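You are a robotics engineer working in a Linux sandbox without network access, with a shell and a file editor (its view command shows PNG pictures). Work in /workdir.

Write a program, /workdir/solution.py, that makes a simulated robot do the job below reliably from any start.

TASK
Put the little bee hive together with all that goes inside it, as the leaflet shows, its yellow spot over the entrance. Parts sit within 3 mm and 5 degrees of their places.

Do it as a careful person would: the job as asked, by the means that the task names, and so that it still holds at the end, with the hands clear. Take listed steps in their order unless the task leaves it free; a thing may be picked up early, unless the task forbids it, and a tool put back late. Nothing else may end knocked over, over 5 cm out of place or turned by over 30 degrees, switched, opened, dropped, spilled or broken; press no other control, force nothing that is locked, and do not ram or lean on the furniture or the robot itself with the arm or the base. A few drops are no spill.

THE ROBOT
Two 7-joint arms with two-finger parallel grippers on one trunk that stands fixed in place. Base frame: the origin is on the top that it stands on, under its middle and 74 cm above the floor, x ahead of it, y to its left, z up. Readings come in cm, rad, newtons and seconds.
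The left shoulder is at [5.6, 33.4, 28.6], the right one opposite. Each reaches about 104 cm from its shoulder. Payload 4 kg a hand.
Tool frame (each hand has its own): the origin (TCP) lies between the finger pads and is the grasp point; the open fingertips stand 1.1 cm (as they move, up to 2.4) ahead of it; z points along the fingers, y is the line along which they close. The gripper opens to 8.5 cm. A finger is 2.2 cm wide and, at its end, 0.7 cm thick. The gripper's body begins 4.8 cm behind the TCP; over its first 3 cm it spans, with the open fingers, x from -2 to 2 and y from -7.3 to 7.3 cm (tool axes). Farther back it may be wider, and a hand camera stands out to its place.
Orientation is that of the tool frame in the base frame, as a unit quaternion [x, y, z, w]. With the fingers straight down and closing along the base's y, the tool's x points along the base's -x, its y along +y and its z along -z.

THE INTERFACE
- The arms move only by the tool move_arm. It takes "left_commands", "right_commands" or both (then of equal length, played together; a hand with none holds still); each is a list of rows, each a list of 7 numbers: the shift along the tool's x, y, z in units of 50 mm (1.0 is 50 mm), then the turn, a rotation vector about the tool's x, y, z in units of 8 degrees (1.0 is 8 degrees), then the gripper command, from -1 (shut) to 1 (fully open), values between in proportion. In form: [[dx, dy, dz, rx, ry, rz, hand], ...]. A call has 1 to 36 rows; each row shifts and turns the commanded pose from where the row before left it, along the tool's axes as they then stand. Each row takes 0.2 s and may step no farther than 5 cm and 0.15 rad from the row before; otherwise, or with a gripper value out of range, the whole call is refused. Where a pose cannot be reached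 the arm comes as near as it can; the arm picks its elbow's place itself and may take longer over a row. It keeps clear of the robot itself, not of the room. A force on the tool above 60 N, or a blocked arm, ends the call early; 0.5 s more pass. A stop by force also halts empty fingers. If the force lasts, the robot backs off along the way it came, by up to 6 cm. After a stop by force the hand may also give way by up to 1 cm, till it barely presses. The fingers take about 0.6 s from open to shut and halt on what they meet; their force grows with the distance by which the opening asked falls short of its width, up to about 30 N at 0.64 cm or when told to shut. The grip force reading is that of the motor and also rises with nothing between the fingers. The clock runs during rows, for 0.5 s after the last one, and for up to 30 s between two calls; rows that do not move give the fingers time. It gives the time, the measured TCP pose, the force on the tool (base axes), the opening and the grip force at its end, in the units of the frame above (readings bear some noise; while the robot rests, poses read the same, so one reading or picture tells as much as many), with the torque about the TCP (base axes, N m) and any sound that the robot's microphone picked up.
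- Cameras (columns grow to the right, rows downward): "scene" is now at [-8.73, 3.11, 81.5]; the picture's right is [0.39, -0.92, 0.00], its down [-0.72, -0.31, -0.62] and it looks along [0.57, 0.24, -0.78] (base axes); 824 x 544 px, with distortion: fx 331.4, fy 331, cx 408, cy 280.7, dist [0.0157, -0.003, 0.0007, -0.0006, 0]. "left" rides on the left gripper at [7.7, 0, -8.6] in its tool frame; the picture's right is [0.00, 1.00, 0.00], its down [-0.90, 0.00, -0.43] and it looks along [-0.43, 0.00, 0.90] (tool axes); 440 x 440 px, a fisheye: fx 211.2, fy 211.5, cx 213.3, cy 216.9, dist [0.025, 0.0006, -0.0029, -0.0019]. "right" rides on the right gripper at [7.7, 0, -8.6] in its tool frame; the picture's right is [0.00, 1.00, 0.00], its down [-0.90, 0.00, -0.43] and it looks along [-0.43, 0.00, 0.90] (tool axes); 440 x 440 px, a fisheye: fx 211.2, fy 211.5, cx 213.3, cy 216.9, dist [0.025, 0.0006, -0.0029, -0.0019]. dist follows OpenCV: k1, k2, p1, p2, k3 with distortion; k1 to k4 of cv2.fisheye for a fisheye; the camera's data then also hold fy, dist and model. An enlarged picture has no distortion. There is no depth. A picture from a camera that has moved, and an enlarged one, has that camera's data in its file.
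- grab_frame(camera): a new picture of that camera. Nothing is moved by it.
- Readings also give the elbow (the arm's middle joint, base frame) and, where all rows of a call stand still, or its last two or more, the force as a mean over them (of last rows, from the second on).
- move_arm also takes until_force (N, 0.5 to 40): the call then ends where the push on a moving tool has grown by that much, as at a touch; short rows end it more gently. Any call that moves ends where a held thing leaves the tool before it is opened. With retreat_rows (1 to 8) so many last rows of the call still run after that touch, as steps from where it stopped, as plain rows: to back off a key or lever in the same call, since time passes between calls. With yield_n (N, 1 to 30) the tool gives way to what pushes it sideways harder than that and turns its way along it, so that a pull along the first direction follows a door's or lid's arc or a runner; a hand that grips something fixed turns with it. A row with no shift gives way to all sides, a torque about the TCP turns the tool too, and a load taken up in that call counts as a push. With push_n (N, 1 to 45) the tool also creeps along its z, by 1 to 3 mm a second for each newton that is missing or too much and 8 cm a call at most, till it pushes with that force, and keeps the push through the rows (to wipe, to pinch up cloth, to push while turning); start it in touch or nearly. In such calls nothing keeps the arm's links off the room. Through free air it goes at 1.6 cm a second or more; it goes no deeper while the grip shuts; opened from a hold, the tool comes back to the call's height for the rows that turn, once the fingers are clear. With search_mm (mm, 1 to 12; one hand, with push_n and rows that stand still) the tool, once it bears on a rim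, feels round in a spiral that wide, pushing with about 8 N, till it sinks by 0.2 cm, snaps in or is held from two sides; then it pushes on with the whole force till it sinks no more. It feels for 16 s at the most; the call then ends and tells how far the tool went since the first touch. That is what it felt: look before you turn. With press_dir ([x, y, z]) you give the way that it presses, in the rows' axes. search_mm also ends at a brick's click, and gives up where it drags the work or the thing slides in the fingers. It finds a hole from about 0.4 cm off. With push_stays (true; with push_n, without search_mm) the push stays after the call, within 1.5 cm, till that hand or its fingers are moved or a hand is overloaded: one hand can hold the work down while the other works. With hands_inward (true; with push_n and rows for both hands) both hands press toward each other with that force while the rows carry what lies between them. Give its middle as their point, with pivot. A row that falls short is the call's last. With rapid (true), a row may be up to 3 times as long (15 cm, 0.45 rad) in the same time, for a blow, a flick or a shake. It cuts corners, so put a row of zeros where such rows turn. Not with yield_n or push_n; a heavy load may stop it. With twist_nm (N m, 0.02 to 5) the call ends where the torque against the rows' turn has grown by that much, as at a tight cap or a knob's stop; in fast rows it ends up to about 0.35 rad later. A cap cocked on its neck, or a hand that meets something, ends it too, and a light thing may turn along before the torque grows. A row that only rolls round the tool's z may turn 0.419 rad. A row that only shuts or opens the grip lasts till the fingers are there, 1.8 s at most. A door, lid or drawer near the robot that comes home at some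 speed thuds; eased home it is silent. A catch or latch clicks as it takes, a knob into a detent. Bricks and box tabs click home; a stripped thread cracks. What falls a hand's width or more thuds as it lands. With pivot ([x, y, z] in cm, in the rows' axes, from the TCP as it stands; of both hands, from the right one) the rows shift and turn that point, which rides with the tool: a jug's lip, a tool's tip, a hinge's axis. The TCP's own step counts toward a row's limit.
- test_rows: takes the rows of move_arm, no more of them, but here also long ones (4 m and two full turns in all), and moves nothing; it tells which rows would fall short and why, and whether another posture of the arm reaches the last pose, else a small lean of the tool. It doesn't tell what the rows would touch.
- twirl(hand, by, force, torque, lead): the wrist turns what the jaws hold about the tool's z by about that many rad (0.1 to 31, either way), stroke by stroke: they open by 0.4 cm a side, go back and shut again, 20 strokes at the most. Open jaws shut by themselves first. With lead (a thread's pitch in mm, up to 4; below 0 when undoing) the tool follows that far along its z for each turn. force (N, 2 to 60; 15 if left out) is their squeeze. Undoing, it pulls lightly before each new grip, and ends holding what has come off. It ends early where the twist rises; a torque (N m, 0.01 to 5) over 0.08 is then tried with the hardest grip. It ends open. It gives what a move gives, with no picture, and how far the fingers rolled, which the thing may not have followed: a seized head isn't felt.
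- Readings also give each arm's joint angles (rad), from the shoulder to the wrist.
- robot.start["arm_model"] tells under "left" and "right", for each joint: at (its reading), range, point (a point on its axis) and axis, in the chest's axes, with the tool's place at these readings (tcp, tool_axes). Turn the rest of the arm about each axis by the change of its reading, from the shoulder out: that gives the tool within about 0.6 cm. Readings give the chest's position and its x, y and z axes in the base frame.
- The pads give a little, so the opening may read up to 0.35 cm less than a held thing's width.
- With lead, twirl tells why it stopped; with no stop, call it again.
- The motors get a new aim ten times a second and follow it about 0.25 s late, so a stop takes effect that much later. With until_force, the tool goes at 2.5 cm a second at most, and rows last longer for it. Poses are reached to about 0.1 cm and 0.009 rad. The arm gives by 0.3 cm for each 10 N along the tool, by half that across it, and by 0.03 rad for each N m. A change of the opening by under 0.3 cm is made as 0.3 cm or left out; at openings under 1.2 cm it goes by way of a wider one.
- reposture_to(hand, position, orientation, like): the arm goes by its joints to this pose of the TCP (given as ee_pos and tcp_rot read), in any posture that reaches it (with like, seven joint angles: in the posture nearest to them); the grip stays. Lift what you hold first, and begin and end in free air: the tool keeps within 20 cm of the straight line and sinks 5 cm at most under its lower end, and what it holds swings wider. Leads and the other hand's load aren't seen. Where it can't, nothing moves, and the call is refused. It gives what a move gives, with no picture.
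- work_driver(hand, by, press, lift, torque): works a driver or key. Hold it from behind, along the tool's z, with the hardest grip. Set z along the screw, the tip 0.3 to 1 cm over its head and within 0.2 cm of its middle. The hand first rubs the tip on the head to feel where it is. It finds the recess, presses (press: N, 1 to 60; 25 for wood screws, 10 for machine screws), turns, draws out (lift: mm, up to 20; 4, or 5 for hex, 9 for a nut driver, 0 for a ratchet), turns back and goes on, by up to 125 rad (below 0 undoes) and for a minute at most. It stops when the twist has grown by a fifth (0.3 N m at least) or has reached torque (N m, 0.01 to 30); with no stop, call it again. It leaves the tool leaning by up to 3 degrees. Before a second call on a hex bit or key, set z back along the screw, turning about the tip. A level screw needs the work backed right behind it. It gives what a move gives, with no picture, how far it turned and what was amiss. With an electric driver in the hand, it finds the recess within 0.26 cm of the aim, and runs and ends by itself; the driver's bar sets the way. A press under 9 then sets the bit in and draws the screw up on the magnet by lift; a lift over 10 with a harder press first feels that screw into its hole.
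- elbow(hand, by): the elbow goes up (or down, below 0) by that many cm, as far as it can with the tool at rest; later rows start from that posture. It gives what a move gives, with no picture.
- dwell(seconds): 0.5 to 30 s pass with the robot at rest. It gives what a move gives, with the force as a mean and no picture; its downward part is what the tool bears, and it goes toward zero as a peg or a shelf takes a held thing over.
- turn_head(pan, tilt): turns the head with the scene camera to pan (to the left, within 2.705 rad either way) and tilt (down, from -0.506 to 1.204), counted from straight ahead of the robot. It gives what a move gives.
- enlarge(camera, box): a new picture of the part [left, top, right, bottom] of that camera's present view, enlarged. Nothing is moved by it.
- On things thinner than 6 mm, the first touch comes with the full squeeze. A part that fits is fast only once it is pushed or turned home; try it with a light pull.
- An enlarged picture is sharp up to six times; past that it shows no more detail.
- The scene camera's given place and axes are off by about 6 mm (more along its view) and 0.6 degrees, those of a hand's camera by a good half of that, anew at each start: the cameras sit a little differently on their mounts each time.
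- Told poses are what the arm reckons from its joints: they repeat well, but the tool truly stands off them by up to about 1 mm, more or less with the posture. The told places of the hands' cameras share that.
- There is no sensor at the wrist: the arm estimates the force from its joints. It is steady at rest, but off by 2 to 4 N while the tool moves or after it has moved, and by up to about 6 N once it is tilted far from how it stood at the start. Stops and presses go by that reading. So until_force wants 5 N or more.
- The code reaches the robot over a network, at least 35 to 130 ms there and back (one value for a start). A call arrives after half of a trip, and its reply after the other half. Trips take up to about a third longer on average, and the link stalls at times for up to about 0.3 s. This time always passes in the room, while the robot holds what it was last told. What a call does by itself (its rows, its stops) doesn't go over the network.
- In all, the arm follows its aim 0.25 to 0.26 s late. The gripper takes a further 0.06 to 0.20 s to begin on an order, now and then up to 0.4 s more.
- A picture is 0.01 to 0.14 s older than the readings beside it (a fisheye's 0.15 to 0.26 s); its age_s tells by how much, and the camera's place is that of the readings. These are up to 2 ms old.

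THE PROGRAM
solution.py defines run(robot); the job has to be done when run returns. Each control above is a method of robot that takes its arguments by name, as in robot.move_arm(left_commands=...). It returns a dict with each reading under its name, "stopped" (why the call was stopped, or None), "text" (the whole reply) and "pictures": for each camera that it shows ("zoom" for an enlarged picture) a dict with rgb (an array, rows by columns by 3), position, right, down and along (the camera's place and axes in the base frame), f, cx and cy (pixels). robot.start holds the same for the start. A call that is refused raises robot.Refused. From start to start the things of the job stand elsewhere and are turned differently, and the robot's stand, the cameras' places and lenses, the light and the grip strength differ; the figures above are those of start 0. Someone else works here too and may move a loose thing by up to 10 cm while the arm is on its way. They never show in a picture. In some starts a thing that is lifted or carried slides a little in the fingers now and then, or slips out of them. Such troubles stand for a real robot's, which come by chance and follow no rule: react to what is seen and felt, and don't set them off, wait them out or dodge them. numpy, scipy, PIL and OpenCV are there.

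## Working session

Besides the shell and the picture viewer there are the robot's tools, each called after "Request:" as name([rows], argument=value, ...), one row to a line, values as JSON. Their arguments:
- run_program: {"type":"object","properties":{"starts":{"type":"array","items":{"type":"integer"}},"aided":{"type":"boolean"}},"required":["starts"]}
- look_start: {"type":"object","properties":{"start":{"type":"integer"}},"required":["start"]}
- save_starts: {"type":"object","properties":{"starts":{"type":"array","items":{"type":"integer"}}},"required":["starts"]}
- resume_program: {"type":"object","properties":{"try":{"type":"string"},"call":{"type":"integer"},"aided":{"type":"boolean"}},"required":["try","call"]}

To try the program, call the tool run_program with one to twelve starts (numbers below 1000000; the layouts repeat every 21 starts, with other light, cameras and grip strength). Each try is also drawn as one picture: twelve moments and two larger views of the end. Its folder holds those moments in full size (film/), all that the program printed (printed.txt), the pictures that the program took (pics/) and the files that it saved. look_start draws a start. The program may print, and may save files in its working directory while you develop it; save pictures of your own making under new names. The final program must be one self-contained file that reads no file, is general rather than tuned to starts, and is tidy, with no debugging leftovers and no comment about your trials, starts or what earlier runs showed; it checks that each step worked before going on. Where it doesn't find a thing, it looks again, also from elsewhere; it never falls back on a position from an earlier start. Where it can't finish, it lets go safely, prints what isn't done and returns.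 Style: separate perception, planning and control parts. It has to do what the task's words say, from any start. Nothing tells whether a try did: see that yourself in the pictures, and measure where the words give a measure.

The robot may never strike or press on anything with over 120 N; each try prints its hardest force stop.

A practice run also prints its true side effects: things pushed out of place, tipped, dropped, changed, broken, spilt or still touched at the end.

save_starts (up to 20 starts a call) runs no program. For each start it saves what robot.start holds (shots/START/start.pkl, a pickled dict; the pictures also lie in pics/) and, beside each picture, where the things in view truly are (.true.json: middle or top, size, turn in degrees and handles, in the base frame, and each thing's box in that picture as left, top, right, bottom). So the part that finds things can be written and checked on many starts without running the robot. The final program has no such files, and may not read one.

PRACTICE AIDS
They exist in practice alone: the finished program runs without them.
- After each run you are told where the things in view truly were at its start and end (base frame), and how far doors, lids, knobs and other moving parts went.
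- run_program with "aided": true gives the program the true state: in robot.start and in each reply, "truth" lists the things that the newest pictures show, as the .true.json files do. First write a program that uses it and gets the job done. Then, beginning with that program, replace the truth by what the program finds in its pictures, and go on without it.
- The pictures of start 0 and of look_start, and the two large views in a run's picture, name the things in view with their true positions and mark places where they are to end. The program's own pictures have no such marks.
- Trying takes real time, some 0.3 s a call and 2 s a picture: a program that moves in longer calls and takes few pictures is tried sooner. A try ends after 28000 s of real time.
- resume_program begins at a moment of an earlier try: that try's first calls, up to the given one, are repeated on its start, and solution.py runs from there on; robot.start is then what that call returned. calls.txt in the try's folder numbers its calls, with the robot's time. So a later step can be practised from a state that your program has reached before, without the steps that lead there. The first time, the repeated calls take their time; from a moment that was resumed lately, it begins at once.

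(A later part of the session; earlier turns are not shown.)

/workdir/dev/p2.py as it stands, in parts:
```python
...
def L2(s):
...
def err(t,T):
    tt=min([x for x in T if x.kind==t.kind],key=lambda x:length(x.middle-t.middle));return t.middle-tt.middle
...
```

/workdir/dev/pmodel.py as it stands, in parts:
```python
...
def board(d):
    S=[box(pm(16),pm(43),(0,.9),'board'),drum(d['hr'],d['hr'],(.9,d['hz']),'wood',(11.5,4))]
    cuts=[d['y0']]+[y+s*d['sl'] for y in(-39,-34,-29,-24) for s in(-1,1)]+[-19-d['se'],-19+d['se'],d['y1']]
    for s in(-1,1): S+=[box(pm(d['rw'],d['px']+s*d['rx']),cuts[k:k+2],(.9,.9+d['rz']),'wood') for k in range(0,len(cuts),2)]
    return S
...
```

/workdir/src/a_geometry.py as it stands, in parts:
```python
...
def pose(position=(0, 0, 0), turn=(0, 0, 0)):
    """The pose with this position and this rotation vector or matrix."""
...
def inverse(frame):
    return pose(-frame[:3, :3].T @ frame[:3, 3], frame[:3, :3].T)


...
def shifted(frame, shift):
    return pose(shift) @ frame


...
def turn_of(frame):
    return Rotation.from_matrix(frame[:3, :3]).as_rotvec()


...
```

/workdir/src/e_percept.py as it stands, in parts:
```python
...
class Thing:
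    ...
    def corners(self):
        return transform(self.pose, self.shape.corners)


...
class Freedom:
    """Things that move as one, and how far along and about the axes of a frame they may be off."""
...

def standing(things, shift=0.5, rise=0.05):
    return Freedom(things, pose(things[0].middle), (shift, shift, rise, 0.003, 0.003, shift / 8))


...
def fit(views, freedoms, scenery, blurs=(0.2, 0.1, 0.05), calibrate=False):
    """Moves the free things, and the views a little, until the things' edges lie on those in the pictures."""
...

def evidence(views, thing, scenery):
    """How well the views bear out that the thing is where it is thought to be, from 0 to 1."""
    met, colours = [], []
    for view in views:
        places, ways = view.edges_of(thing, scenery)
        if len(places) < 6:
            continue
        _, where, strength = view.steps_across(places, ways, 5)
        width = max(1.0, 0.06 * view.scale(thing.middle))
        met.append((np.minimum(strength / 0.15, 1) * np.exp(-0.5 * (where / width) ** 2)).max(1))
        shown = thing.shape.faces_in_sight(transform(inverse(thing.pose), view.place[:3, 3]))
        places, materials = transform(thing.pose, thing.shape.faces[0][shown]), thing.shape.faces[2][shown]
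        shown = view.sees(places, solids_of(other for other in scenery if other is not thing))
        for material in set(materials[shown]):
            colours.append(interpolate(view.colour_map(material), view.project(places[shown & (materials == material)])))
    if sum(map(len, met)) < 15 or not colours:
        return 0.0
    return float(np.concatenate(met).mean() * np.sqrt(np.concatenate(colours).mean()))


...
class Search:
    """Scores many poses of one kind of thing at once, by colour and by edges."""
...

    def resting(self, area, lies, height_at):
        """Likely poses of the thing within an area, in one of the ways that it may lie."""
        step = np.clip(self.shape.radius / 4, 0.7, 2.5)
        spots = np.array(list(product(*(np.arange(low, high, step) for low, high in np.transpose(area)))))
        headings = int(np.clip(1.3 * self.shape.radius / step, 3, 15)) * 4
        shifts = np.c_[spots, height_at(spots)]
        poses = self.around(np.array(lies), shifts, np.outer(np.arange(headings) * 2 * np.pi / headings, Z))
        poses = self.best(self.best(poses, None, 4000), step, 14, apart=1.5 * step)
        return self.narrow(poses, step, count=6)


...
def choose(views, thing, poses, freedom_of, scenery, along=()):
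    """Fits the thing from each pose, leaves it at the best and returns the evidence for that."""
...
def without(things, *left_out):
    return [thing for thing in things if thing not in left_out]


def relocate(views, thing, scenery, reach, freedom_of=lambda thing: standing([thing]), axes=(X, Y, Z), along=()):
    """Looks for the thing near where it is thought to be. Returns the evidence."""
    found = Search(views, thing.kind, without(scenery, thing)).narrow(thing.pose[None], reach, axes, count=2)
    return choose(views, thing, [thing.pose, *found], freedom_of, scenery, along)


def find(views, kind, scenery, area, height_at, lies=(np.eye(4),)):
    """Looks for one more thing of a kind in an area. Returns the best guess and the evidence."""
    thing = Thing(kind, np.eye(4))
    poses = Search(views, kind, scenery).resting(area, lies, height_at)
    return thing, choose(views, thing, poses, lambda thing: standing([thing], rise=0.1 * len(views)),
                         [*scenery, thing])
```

View /tmp/m.png

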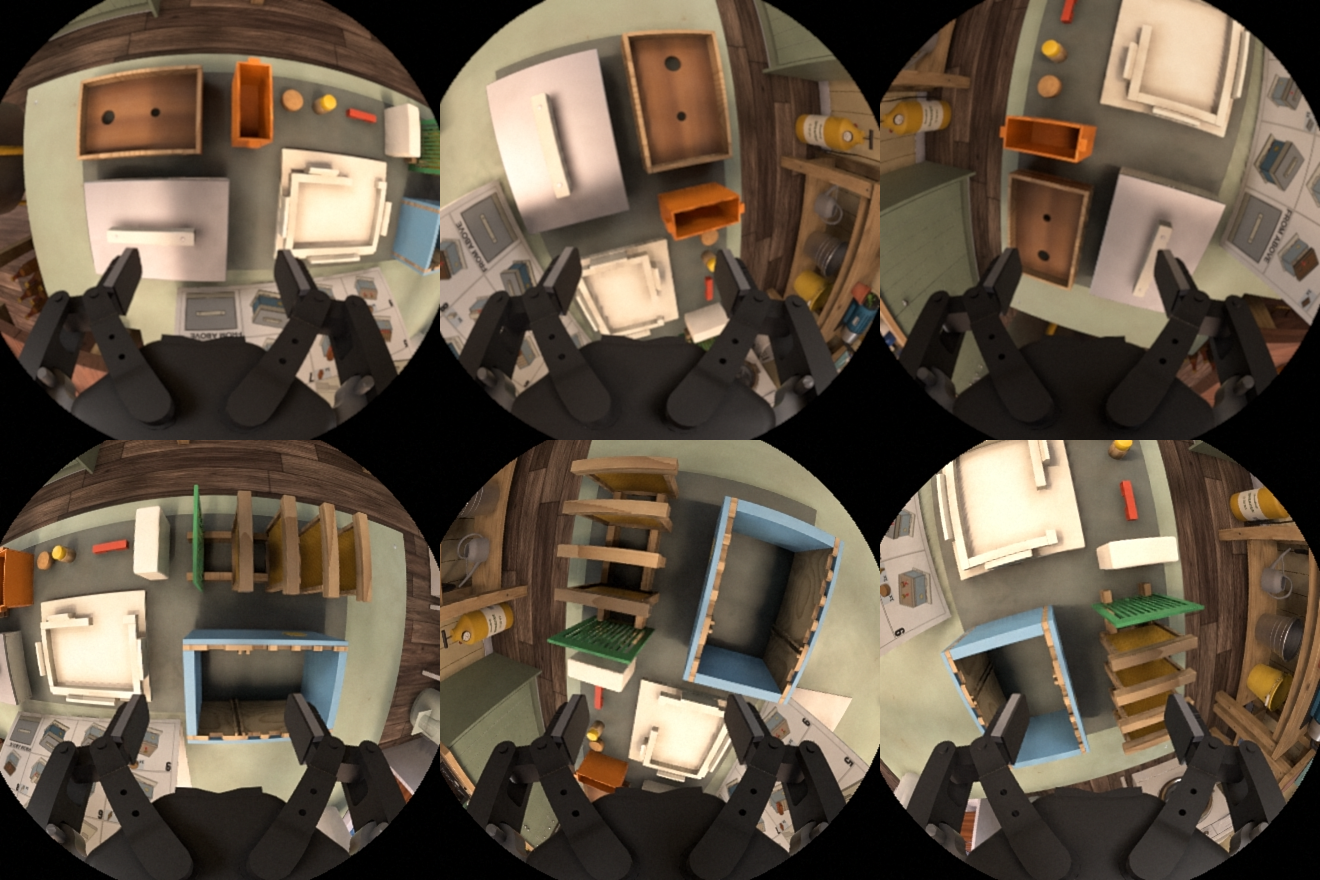

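View /tmp/h.png

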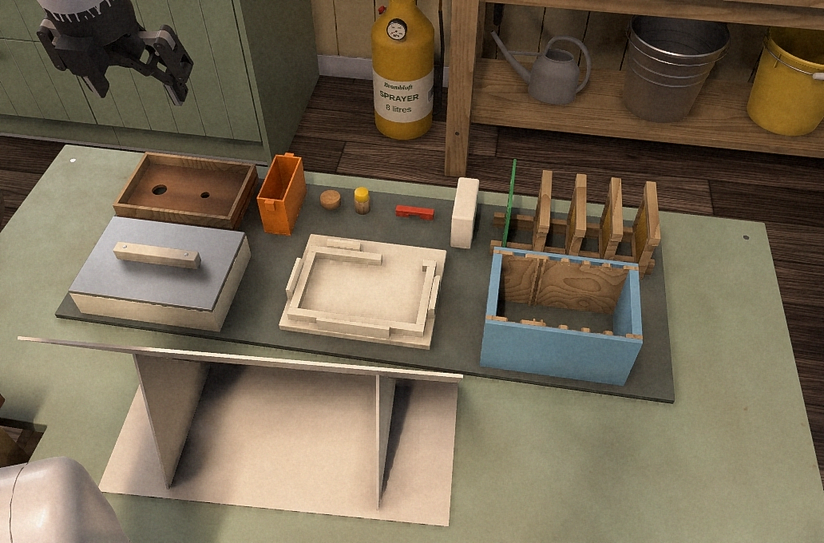

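```bash
cd /workdir; cat dev/e7.py; cat runs/010_start1/printed.txt | cut -c1-170 | head -60
```

```text
def tip(w): return np.sqrt(5.67**2-(w/2-.55)**2)-3.2
class B3(Bot2):
    def truth(s,name):
        L=[t for t in s.last['truth'] if t['name']==name]
        return L
    def mv(s,h,p,R,step=4.5,w=None,settle=0,**kw):
        if w is not None: s.grip[h]=w/4.25-1
        for k in range(1+settle):
            rows=s.rows(h,p,R,step)+([[0,0,0,0,0,0,s.grip[h]]]*2 if settle else [])
            for i in range(0,len(rows),36):
                s.last=s.r.move_arm(**{h+'_commands':rows[i:i+36]},**kw)
                if s.last['stopped']: break
            q,Q=s.pose(h)
            if s.last['stopped'] or np.abs(q-p)[:2].max()<0.04: break
        if s.last['stopped'] or np.linalg.norm(q-p)>.3: print('   mv',s.last['time_s'],h,np.round(p,2),'->',q,s.last[h+'_ft_force'],s.last[h+'_grip_width'],s.last['stopped'])
        s.watch()
    def jaw(s,h,w):
        s.grip[h]=w/4.25-1;s.last=s.r.move_arm(**{h+'_commands':[[0,0,0,0,0,0,s.grip[h]]]})
        print('   jaw',w,s.last[h+'_grip_width'],s.last[h+'_grasp_force'],s.last[h+'_ft_force'],s.last['stopped'])
    held=None;prev=None;rel=None
    def watch(s):
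        cur={}
        for t in s.last['truth']:
            k=t['name']
            while k in cur:k+='+'
            cur[k]=np.array(t['centre']+[t['yaw']/10,t['tilt']/10])
        if s.prev:
            for k,v in cur.items():
                if k not in s.prev: continue
                if s.held and k.rstrip('+')==s.held[0]:
                    d=v-s.prev[k];d[:3]-=s.pose(s.held[1])[0]-s.tp[s.held[1]]
                    if np.abs(v-s.prev[k]).max()>.15 and np.abs(d).max()>.25: print('   SLID',s.last['time_s'],k,np.round(d,2),v)
                elif np.abs(v-s.prev[k]).max()>.35: print('   MOVED',s.last['time_s'],k,s.prev[k],v)
        s.prev=cur;s.tp={h:s.pose(h)[0] for h in('left','right')}
        for l in s.last['text'].split('\n'):
            if 'sound' in l or 'heard' in l: print('   ',l)
CEN={'hive body':(-8.5,-27),'crown board':(9,32)}
def run(robot):
    b=B3(robot)
    for h,sg in(('left',1),('right',-1)):
        p,R=b.pose(h);b.mv(h,[p[0],p[1],36],R);b.mv(h,[48,sg*36,36],R);b.post(h,[52,sg*38,34],ori(180,15))
    robot.turn_head(pan=0.2,tilt=0.85)
    def see(tag,name):
        b.last=dict(b.last,truth=robot.grab_frame(camera='scene')['truth']);L=b.truth(name)
        print('  ',tag,b.last['time_s'],[(t['centre'],t['yaw'],t['tilt']) for t in L]);return L
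    def seeh(tag,name,h):
        L=b.truth(name)
        if tag=='placed': print('  ',tag,b.last['time_s'],[(t['centre'],t['yaw'],t['tilt']) for t in L])
        return L
    L=see('board','hive roof')[0]['centre'];O=np.array([round(L[0])+8,round(L[1])-29,0.])
    H=O+[-6,0,0]
    def job(name,h,src,top,dst,dtop,w,depth,R,lift,drop=0,gap=1.0,F=7):
        print(name)
        z=R.apply([0,0,1]);src=np.array([O[0]+src[0],O[1]+src[1],top]);dst=np.array([H[0]+dst[0],H[1]+dst[1],dtop])
        off=np.array([0,0,-depth])-z*tip(w)
        cur=b.pose(h)[0];b.mv(h,[min(cur[0],60),cur[1],max(cur[2],24)],b.pose(h)[1],w=w+gap*2)
        b.mv(h,[min(src[0],62),src[1],24],R);b.mv(h,src+off+[-1,0,4],R);seeh('before',name,h)
        b.mv(h,src+off+[0,0,3],R)
        L=b.truth(name);mid=np.array([O[0]+CEN[name][0],O[1]+CEN[name][1]]) if name in CEN else src[:2]
        if L:
            t=min(L,key=lambda t:np.linalg.norm(t['centre'][:2]-mid));d=np.r_[t['centre'][:2]-mid,0]
            if np.linalg.norm(d)>.3: print('   retarget',d,t);src=src+d;b.mv(h,src+off+[0,0,3],R)
        b.mv(h,src+off,R,1,settle=1,until_force=10)
        if name=='fondant block':
            for ww in(3.6,3.25,2.95): b.jaw(h,ww)
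        else: b.jaw(h,0)
        b.watch();b.held=(name,h)
        b.mv(h,src+off+[0,0,3],R,1);seeh('lifted',name,h)
        b.mv(h,src+off+[-lift*.3,0,lift],R,2)
        hz=max((dst+off)[2]+lift,(src+off)[2]+lift) if 0 else None
        return src,dst,off
    def put(name,h,dst,off,R,high,w,drop=0,F=7,rel=.4):
        p=b.pose(h)[0];zt=max(p[2],(dst+off)[2]+high)
        b.mv(h,[min(p[0],O[0]+1),p[1],zt],R,2)
        b.mv(h,[*(dst+off)[:2],zt],R,2.5);b.mv(h,dst+off+[0,0,high],R,1,settle=1);seeh('hover',name,h)
        if high>4: b.mv(h,dst+off+[0,0,1.2],R,.5,until_force=F);
        if not b.last['stopped']:
            if high>4: b.mv(h,dst+off+[0,0,1.0],R,.5,settle=1)
            b.mv(h,dst+off+[0,0,drop-.1],R,.15,until_force=F)
        print('   down to',b.pose(h)[0]-dst-off,b.last[h+'_ft_force'])
        b.jaw(h,w+rel);b.watch();b.held=None;p=b.pose(h)[0];b.mv(h,p+[0,0,3],R,.8);b.mv(h,p+[0,0,8],R,w=8.5);seeh('placed',name,h);print('   want',dst)
    def park(h):
        p,R=b.pose(h);b.mv(h,[min(p[0],56),p[1],max(p[2],28)],R);b.mv(h,[52,(48 if h=='left' else -30),28],ori(180,15))
    R=ori(270,0,-22);s,d,o=job('entrance block','left',(11.5,-4.5),2.3,(5.8,-4.45),3.5,1.2,.8,R,5);put('entrance block','left',d,o,R,2,1.2,rel=.6);park('left')
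    R=ori(90,0,0);s,d,o=job('hive body','right',(-8.5-5.8,-27),10.9,(-5.8,0),13.5,1.2,2.8,R,5);put('hive body','right',d,o,R,2,1.2,rel=1)
    R=ori(180,18);s,d,o=job('queen excluder','right',(8.5,-19),13,(0,3.08),14.2,.4,.7,R,4);put('queen excluder','right',d,o,R,12,.4,drop=.4,rel=.6)
    for k in range(4):
        s,d,o=job('wax frame','right',(8.5,-24-5*k),11,(0,1.3-2.7*k),14.3,1.4,.8,R,4,gap=.6);put('wax frame','right',d,o,R,10,1.4,drop=.9 if k==0 else .45)
    park('right')
    R=ori(180,5);s,d,o=job('frame feeder','left',(9,16),8.4,(0,5.95),14.3,4.2,.7,R,4,gap=.6);put('frame feeder','left',d,o,R,8,4.2,drop=.8,rel=.6)
    R=ori(180,15);s,d,o=job('fondant block','left',(10,-12.5),7.7,(0,5.95),13.9,3.2,1.2,R,4,gap=.7);put('fondant block','left',d,o,R,8,3.2,drop=2.0,rel=.6)
    R=ori(270,0,0);s,d,o=job('crown board','left',(9-6.1,32),4.6,(-6.1,0),17.2,.6,1.7,R,8,gap=.7);put('crown board','left',d,o,R,2,.6,rel=1)
    R=ori(180,15);s,d,o=job('feed hole cork','left',(11.5,9.2),3,(0,5),16.6,3.2,.9,R,4,gap=.5);put('feed hole cork','left',d,o,R,3.5,3.2,rel=.6,F=15)
    s,d,o=job('queen cell plug','left',(11.5,4),4.9,(0,-2.75),16.6,2.2,.9,R,4,gap=.6);put('queen cell plug','left',d,o,R,5,2.2,rel=.6,F=15)
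    R=ori(270,0,0);s,d,o=job('hive roof','left',(-8,29),8.1,(0,0),19.8,1.75,1.7,R,5);put('hive roof','left',d,o,R,5.5,1.75,rel=1)
    park('left');see('end','hive roof')
post left [52. 38. 34.] [-0.39  0.19 -0.31  1.58  0.04  1.12  0.08] 0.00 0.000
  -> [51.99, 38.04, 33.94] [-0.354, 0.19, -0.267, 1.585, 0.026, 1.11, 0.091] None
post right [ 52. -38.  34.] [-0.39  0.19 -0.31  1.58  0.04  1.12  0.07] 0.00 0.000
  -> [51.95, -37.98, 34.0] [-0.354, 0.188, -0.272, 1.585, 0.031, 1.11, 0.086] None
   board 22.3 [([55.0, 42.0, 4.5], 90.0, 0)]
entrance block
   jaw 0 1.21 34.1 [0.5, 1.3, 0.7] None
   down to [ 0.04        0.0148043  -0.05993971] [1.3, 0.1, 0.8]
   jaw 1.7999999999999998 1.85 0.0 [0.4, 1.5, -0.3] None
   placed 49.4 [([62.7, 8.5, 2.8], 90.0, 0)]
   want [62.8   8.55  3.5 ]
hive body
   jaw 0 1.21 34.0 [-2.2, 1.5, 1.3] None
   down to [0.03       0.04       0.09022046] [-1.5, -1.4, 2.6]
   jaw 2.2 2.24 0.0 [-0.7, -0.5, -0.4] None
   mv 76.8 right [51.22 13.03 16.28] -> [51.17 12.99 15.98] [-1.0, 0.9, -1.3] 2.24 None
   placed 78.3 [([57.1, 13.0, 8.5], 90.0, 0)]
   want [51.2 13.  13.5]
queen excluder
   jaw 0 0.35 30.2 [-2.6, -0.2, -0.4] None
   mv 98.3 right [56.24 16.08 17.04] -> [56.28 16.11 27.13] [-0.4, 0.6, -0.8] 0.35 stopped in row 4 (right hand): the force on the tool changed by as much as was asked; t
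   down to [ 0.03993064  0.03       11.29117397] [-0.4, 0.6, -0.8]
   jaw 1.0 0.99 0.0 [-0.6, 0.4, -1.1] None
   SLID 99.3 queen excluder [ 0.69  0.   -3.29  0.    4.7 ] [57.6 16.1 16.2  9.   4.8]
   placed 102.2 [([57.6, 16.1, 16.2], 90.0, 48)]
   want [57.   16.08 14.2 ]
wax frame
   jaw 0 1.41 34.3 [-1.6, -0.4, 0.4] None
   mv 122.8 right [56.24 14.3  17.05] -> [56.26 14.36 24.44] [-2.0, -0.1, 0.6] 1.41 stopped in row 6 (right hand): the force on the tool changed by as much as was asked; 
   down to [0.02265874 0.06       8.59277775] [-2.0, -0.1, 0.6]
   jaw 1.7999999999999998 1.8 0.1 [-1.4, -0.5, -0.7] None
   SLID 123.8 wax frame+++ [ 0.1  -0.1  -8.37 -0.1   0.  ] [57.1 14.3  9.4  8.9  0. ]
   placed 126.6 [([71.5, -26.0, 6.0], 90.0, 0), ([71.5, -21.0, 6.0], 90.0, 0), ([71.5, -16.0, 6.0], 90.0, 0), ([57.1, 14.3, 9.4], 89.0, 0)]
   want [57.  14.3 14.3]
wax frame
   jaw 0 1.41 34.0 [-0.5, -0.2, 1.0] None
   down to [-0.01734126  0.06        0.30277775] [-0.6, 1.1, 0.3]
   jaw 1.7999999999999998 1.8 0.0 [-1.0, 1.4, 0.3] None
   MOVED 154.2 queen excluder [57.6 16.7 16.2  8.9  4.9] [57.7 17.1 16.1  8.9  5.1]
   placed 157.1 [([71.5, -26.0, 6.0], 90.0, 0), ([71.5, -21.0, 6.0], 90.0, 0), ([57.0, 11.7, 9.4], 90.0, 0), ([57.2, 14.4, 9.4], 90.0, 1)]
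   want [57.  11.6 14.3]
wax frame
   jaw 0 1.41 33.9 [-0.9, 1.0, -0.7] None
   mv 183.8 right [56.24  8.9  16.2 ] -> [56.28  8.91 16.53] [-1.5, 0.3, 6.8] 1.41 None
   down to [0.04265874 0.01       0.68277775] [-1.5, 0.3, 6.8]
   jaw 1.7999999999999998 1.8 0.0 [-0.9, 0.5, 1.1] None
   SLID 185.2 wax frame+ [ 0.24  0.13 -0.56 -0.1  -0.1 ] [57.1  9.   9.4  8.9  0. ]
   placed 188.0 [([71.5, -26.0, 6.0], 90.0, 0), ([57.1, 9.0, 9.4], 89.0, 0), ([57.0, 11.7, 9.4], 90.0, 0), ([57.2, 14.4, 9.4], 90.0, 1)]
   want [57.   8.9 14.3]
wax frame
   jaw 0 1.41 33.7 [-0.7, 0.0, -0.7] None
   mv 213.9 right [56.24  6.2  16.2 ] -> [56.23  6.28 16.61] [0.0, 0.7, 6.0] 1.41 None
   down to [-0.00734126  0.08        0.76277775] [0.0, 0.7, 6.0]
   jaw 1.7999999999999998 1.8 0.0 [-0.9, 1.0, 0.6] None
   SLID 215.3 wax frame [ 0.22  0.01 -0.59  0.   -0.1 ] [57.1  6.3  9.4  9.   0. ]
   mv 216.6 right [56.21  6.27 19.6 ] -> [56.13  6.27 19.13] [0.0, -0.1, -0.2] 1.8 None
   placed 218.1 [([57.1, 6.3, 9.4], 90.0, 0), ([57.1, 9.0, 9.4], 89.0, 0), ([57.0, 11.7, 9.4], 90.0, 0), ([57.2, 14.4, 9.4], 90.0, 1)]
   want [57.   6.2 14.3]
frame feeder
   jaw 0 4.2 33.7 [-0.6, 1.0, -0.8] None
```

```bash
cd /workdir; python3 - <<'E'
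s=open('src/e_percept.py').read()
s=s.replace('''def standing(things, shift=0.5, rise=0.05):
    return Freedom(things, pose(things[0].middle), (shift, shift, rise, 0.003, 0.003, shift / 8))
''','''def standing(things, shift=0.5, rise=1e-3):
    return Freedom(things, pose(things[0].middle), (shift, shift, rise, 1e-4, 1e-4, shift / 8))
''')
s=s.replace('''def evidence(views, thing, scenery):
    """How well the views bear out that the thing is where it is thought to be, from 0 to 1."""''','''def evidence(views, thing, scenery, unseen=0.0):
    """How well the views bear out that the thing is where it is thought to be, from 0 to 1."""''')
s=s.replace('''    if sum(map(len, met)) < 15 or not colours:
        return 0.0
''','''    if sum(map(len, met)) < 15 or not colours:
        return unseen
''')
s=s.replace('''def find(views, kind, scenery, area, height_at, lies=(np.eye(4),)):
    """Looks for one more thing of a kind in an area. Returns the best guess and the evidence."""
    thing = Thing(kind, np.eye(4))
    poses = Search(views, kind, scenery).resting(area, lies, height_at)
    return thing, choose(views, thing, poses, lambda thing: standing([thing], rise=0.1 * len(views)),
                         [*scenery, thing])
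''','''def find(views, thing, scenery, area, lies):
    """Looks for the thing all over an area. Returns the evidence for the best guess."""
    poses = Search(views, thing.kind, without(scenery, thing)).resting(area, lies)
    return choose(views, thing, poses, lambda thing: standing([thing]), scenery)
''')
s=s.replace('''    def resting(self, area, lies, height_at):''','''    def resting(self, area, lies):''')
s=s.replace('''        shifts = np.c_[spots, height_at(spots)]
''','''        shifts = np.c_[spots, np.zeros(len(spots))]
''')
open('src/e_percept.py','w').write(s)
E
cat > dev/p3.py <<'E'
from p2 import *
def lie(k): return [pose(Z*({'board':0,'plug':1.1}.get(k,.9)))]
if __name__=='__main__':
  for s in map(int,sys.argv[1:]):
    t0=time.time()
    V,T,M=L2(s);head=[V[1]];hands=V[4:10];found=[];ev=[]
    def F(views,k,area):
        t=Thing(k,np.eye(4));found.append(t);return find(views,t,found,area,lie(k))
    ev=[F(head,k,((42,-35),(80,62))) for k in('body','feeder','floor','roof')]
    old=[t.middle for t in found]
    ev2=[relocate(hands,t,found,4) for t in found]
    shift=np.median([t.middle-o for t,o in zip(found,old)],0)
    M['scene'].error=inverse(head[0].told)@shifted(head[0].told,shift)
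    views=head+hands
    fit(views,[standing([t]) for t in found],found,(.4,.25,.12,.06),True);t1=time.time()
    ev3=[F(views,'board',((45,-15),(80,40)))];board=found[-1]
    area=(board.corners.min(0)[:2],board.corners.max(0)[:2])
    ev3+=[F(views,k,area) for k in('fondant','frame','frame','frame','frame','excluder','crown','block','plug','cork')]
    t2=time.time()
    fit(views,[standing([t]) for t in found],found,(.12,.06,.04),True)
    E=np.array([err(t,T) for t in found])
    print(s,'t %.0f %.0f %.0f'%(t1-t0,t2-t1,time.time()-t2),np.array(ev),np.array(ev2),np.array(ev3),'\n   mean',E.mean(0),'max',np.abs(E).max(0),found[np.abs(E).max(1).argmax()].kind,'yaw',np.abs([np.degrees(turn_of(t.pose)[2]) for t in found if t.kind in('body','floor','crown')]).max().round(2),'minev %.2f'%min(evidence(views,t,found) for t in found),[M[c].error[:3,3] for c in M],flush=True)
E
cd dev; export OMP_NUM_THREADS=1; (python3 p3.py 5 6 7 8 9 10 > /tmp/a.txt 2>&1 &) ; python3 p3.py 11 12 13 14 15 16 >/tmp/b.txt 2>&1; sleep 20; cat /tmp/a.txt /tmp/b.txt
```

```text
5 t 10 50 1 [0.89 0.91 0.83 0.91] [0.61 0.81 0.75 0.84] [0.65 0.7  0.77 0.82 0.8  0.73 0.73 0.87 0.85 0.65 0.87] 
   mean [0.07 0.05 0.  ] max [0.19 0.11 0.  ] frame yaw 0.22 minev 0.65 [array([0.16, 0.44, 0.18]), array([-0.2 ,  0.02,  0.59]), array([ 0.23,  0.39, -0.72])]
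6 t 10 47 1 [0.85 0.93 0.79 0.81] [0.76 0.78 0.68 0.7 ] [0.6  0.19 0.78 0.87 0.86 0.79 0.63 0.86 0.8  0.67 0.86] 
   mean [-0.51  1.21  0.  ] max [ 8.08 17.36  0.  ] fondant yaw 0.05 minev 0.42 [array([-0.1 , -0.1 ,  0.31]), array([ 0.29, -0.33,  0.  ]), array([ 0.92,  0.65, -0.68])]
7 t 10 50 1 [0.86 0.95 0.84 0.82] [0.72 0.66 0.6  0.53] [0.62 0.71 0.79 0.88 0.86 0.78 0.66 0.83 0.87 0.65 0.84] 
   mean [-0.   -0.14 -0.  ] max [0.14 0.18 0.  ] frame yaw 0.25 minev 0.63 [array([ 0.45,  0.09, -0.88]), array([-0.09, -0.16, -0.36]), array([0.31, 0.31, 0.36])]
8 t 10 49 1 [0.88 0.93 0.86 0.88] [0.75 0.81 0.7  0.75] [0.65 0.71 0.78 0.83 0.86 0.84 0.71 0.9  0.88 0.67 0.86] 
   mean [-0.03  0.08 -0.  ] max [0.07 0.15 0.  ] roof yaw 0.1 minev 0.66 [array([ 0.37, -0.06, -0.12]), array([-0.19,  0.01, -0.48]), array([0.12, 0.02, 0.51])]
9 t 10 54 1 [0.68 0.86 0.7  0.77] [0.8  0.79 0.75 0.77] [0.61 0.74 0.82 0.88 0.87 0.87 0.71 0.86 0.87 0.68 0.88] 
   mean [-0.04 -0.06  0.  ] max [0.11 0.14 0.  ] body yaw 0.19 minev 0.67 [array([ 0.  , -0.21, -0.32]), array([-0.12, -0.26,  0.15]), array([0.56, 0.57, 0.97])]
10 t 11 53 1 [0.89 0.89 0.83 0.89] [0.6  0.71 0.61 0.73] [0.56 0.18 0.78 0.84 0.83 0.76 0.6  0.82 0.81 0.64 0.84] 
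   mean [-0.52  1.2   0.  ] max [ 8.07 16.9   0.  ] fondant yaw 0.19 minev 0.44 [array([-0.15,  0.11, -0.22]), array([0.15, 0.05, 0.69]), array([ 0.31,  0.18, -0.51])]
11 t 10 51 1 [0.67 0.83 0.62 0.68] [0.71 0.8  0.68 0.77] [0.66 0.74 0.76 0.79 0.79 0.82 0.71 0.84 0.78 0.67 0.86] 
   mean [-0.01 -0.02 -0.  ] max [0.04 0.05 0.  ] body yaw 0.07 minev 0.66 [array([0.36, 0.2 , 0.  ]), array([ 0.05,  0.28, -0.54]), array([0.72, 0.45, 0.83])]
12 t 10 48 1 [0.73 0.85 0.73 0.75] [0.75 0.77 0.72 0.67] [0.65 0.69 0.78 0.82 0.83 0.82 0.69 0.81 0.84 0.63 0.83] 
   mean [ 0.06 -0.03 -0.  ] max [0.08 0.08 0.  ] body yaw 0.12 minev 0.62 [array([ 0.15, -0.17, -0.29]), array([-0.28, -0.07, -0.34]), array([0.07, 0.27, 0.49])]
13 t 9 51 1 [0.8  0.84 0.69 0.8 ] [0.78 0.83 0.69 0.8 ] [0.63 0.76 0.78 0.81 0.81 0.83 0.73 0.85 0.79 0.64 0.85] 
   mean [ 0.04  0.01 -0.  ] max [0.07 0.06 0.  ] frame yaw 0.1 minev 0.64 [array([-0.19,  0.12, -0.11]), array([-0.02,  0.22, -0.19]), array([ 0.46,  0.71, -0.18])]
14 t 9 49 1 [0.87 0.89 0.83 0.84] [0.78 0.61 0.66 0.71] [0.65 0.76 0.78 0.83 0.82 0.84 0.74 0.84 0.82 0.68 0.84] 
   mean [ 0.08 -0.01  0.  ] max [0.14 0.06 0.  ] frame yaw 0.19 minev 0.68 [array([-0.07, -0.53, -0.57]), array([ 0.47, -0.  ,  0.11]), array([ 0.73, -0.05,  0.86])]
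15 t 11 51 1 [0.76 0.86 0.78 0.82] [0.67 0.7  0.65 0.75] [0.67 0.72 0.82 0.87 0.86 0.85 0.75 0.77 0.83 0.68 0.85] 
   mean [0.11 0.   0.  ] max [0.2  0.05 0.  ] roof yaw 0.13 minev 0.67 [array([ 0.19, -0.09, -0.08]), array([0.37, 0.05, 0.57]), array([-0.12,  1.12,  0.22])]
16 t 11 52 1 [0.82 0.88 0.76 0.81] [0.75 0.81 0.75 0.82] [0.58 0.78 0.79 0.83 0.84 0.84 0.73 0.86 0.85 0.65 0.84] 
   mean [ 0.05 -0.01  0.  ] max [0.07 0.04 0.  ] roof yaw 0.07 minev 0.65 [array([0.34, 0.25, 0.04]), array([0.21, 0.23, 0.19]), array([0.61, 0.21, 1.07])]
```

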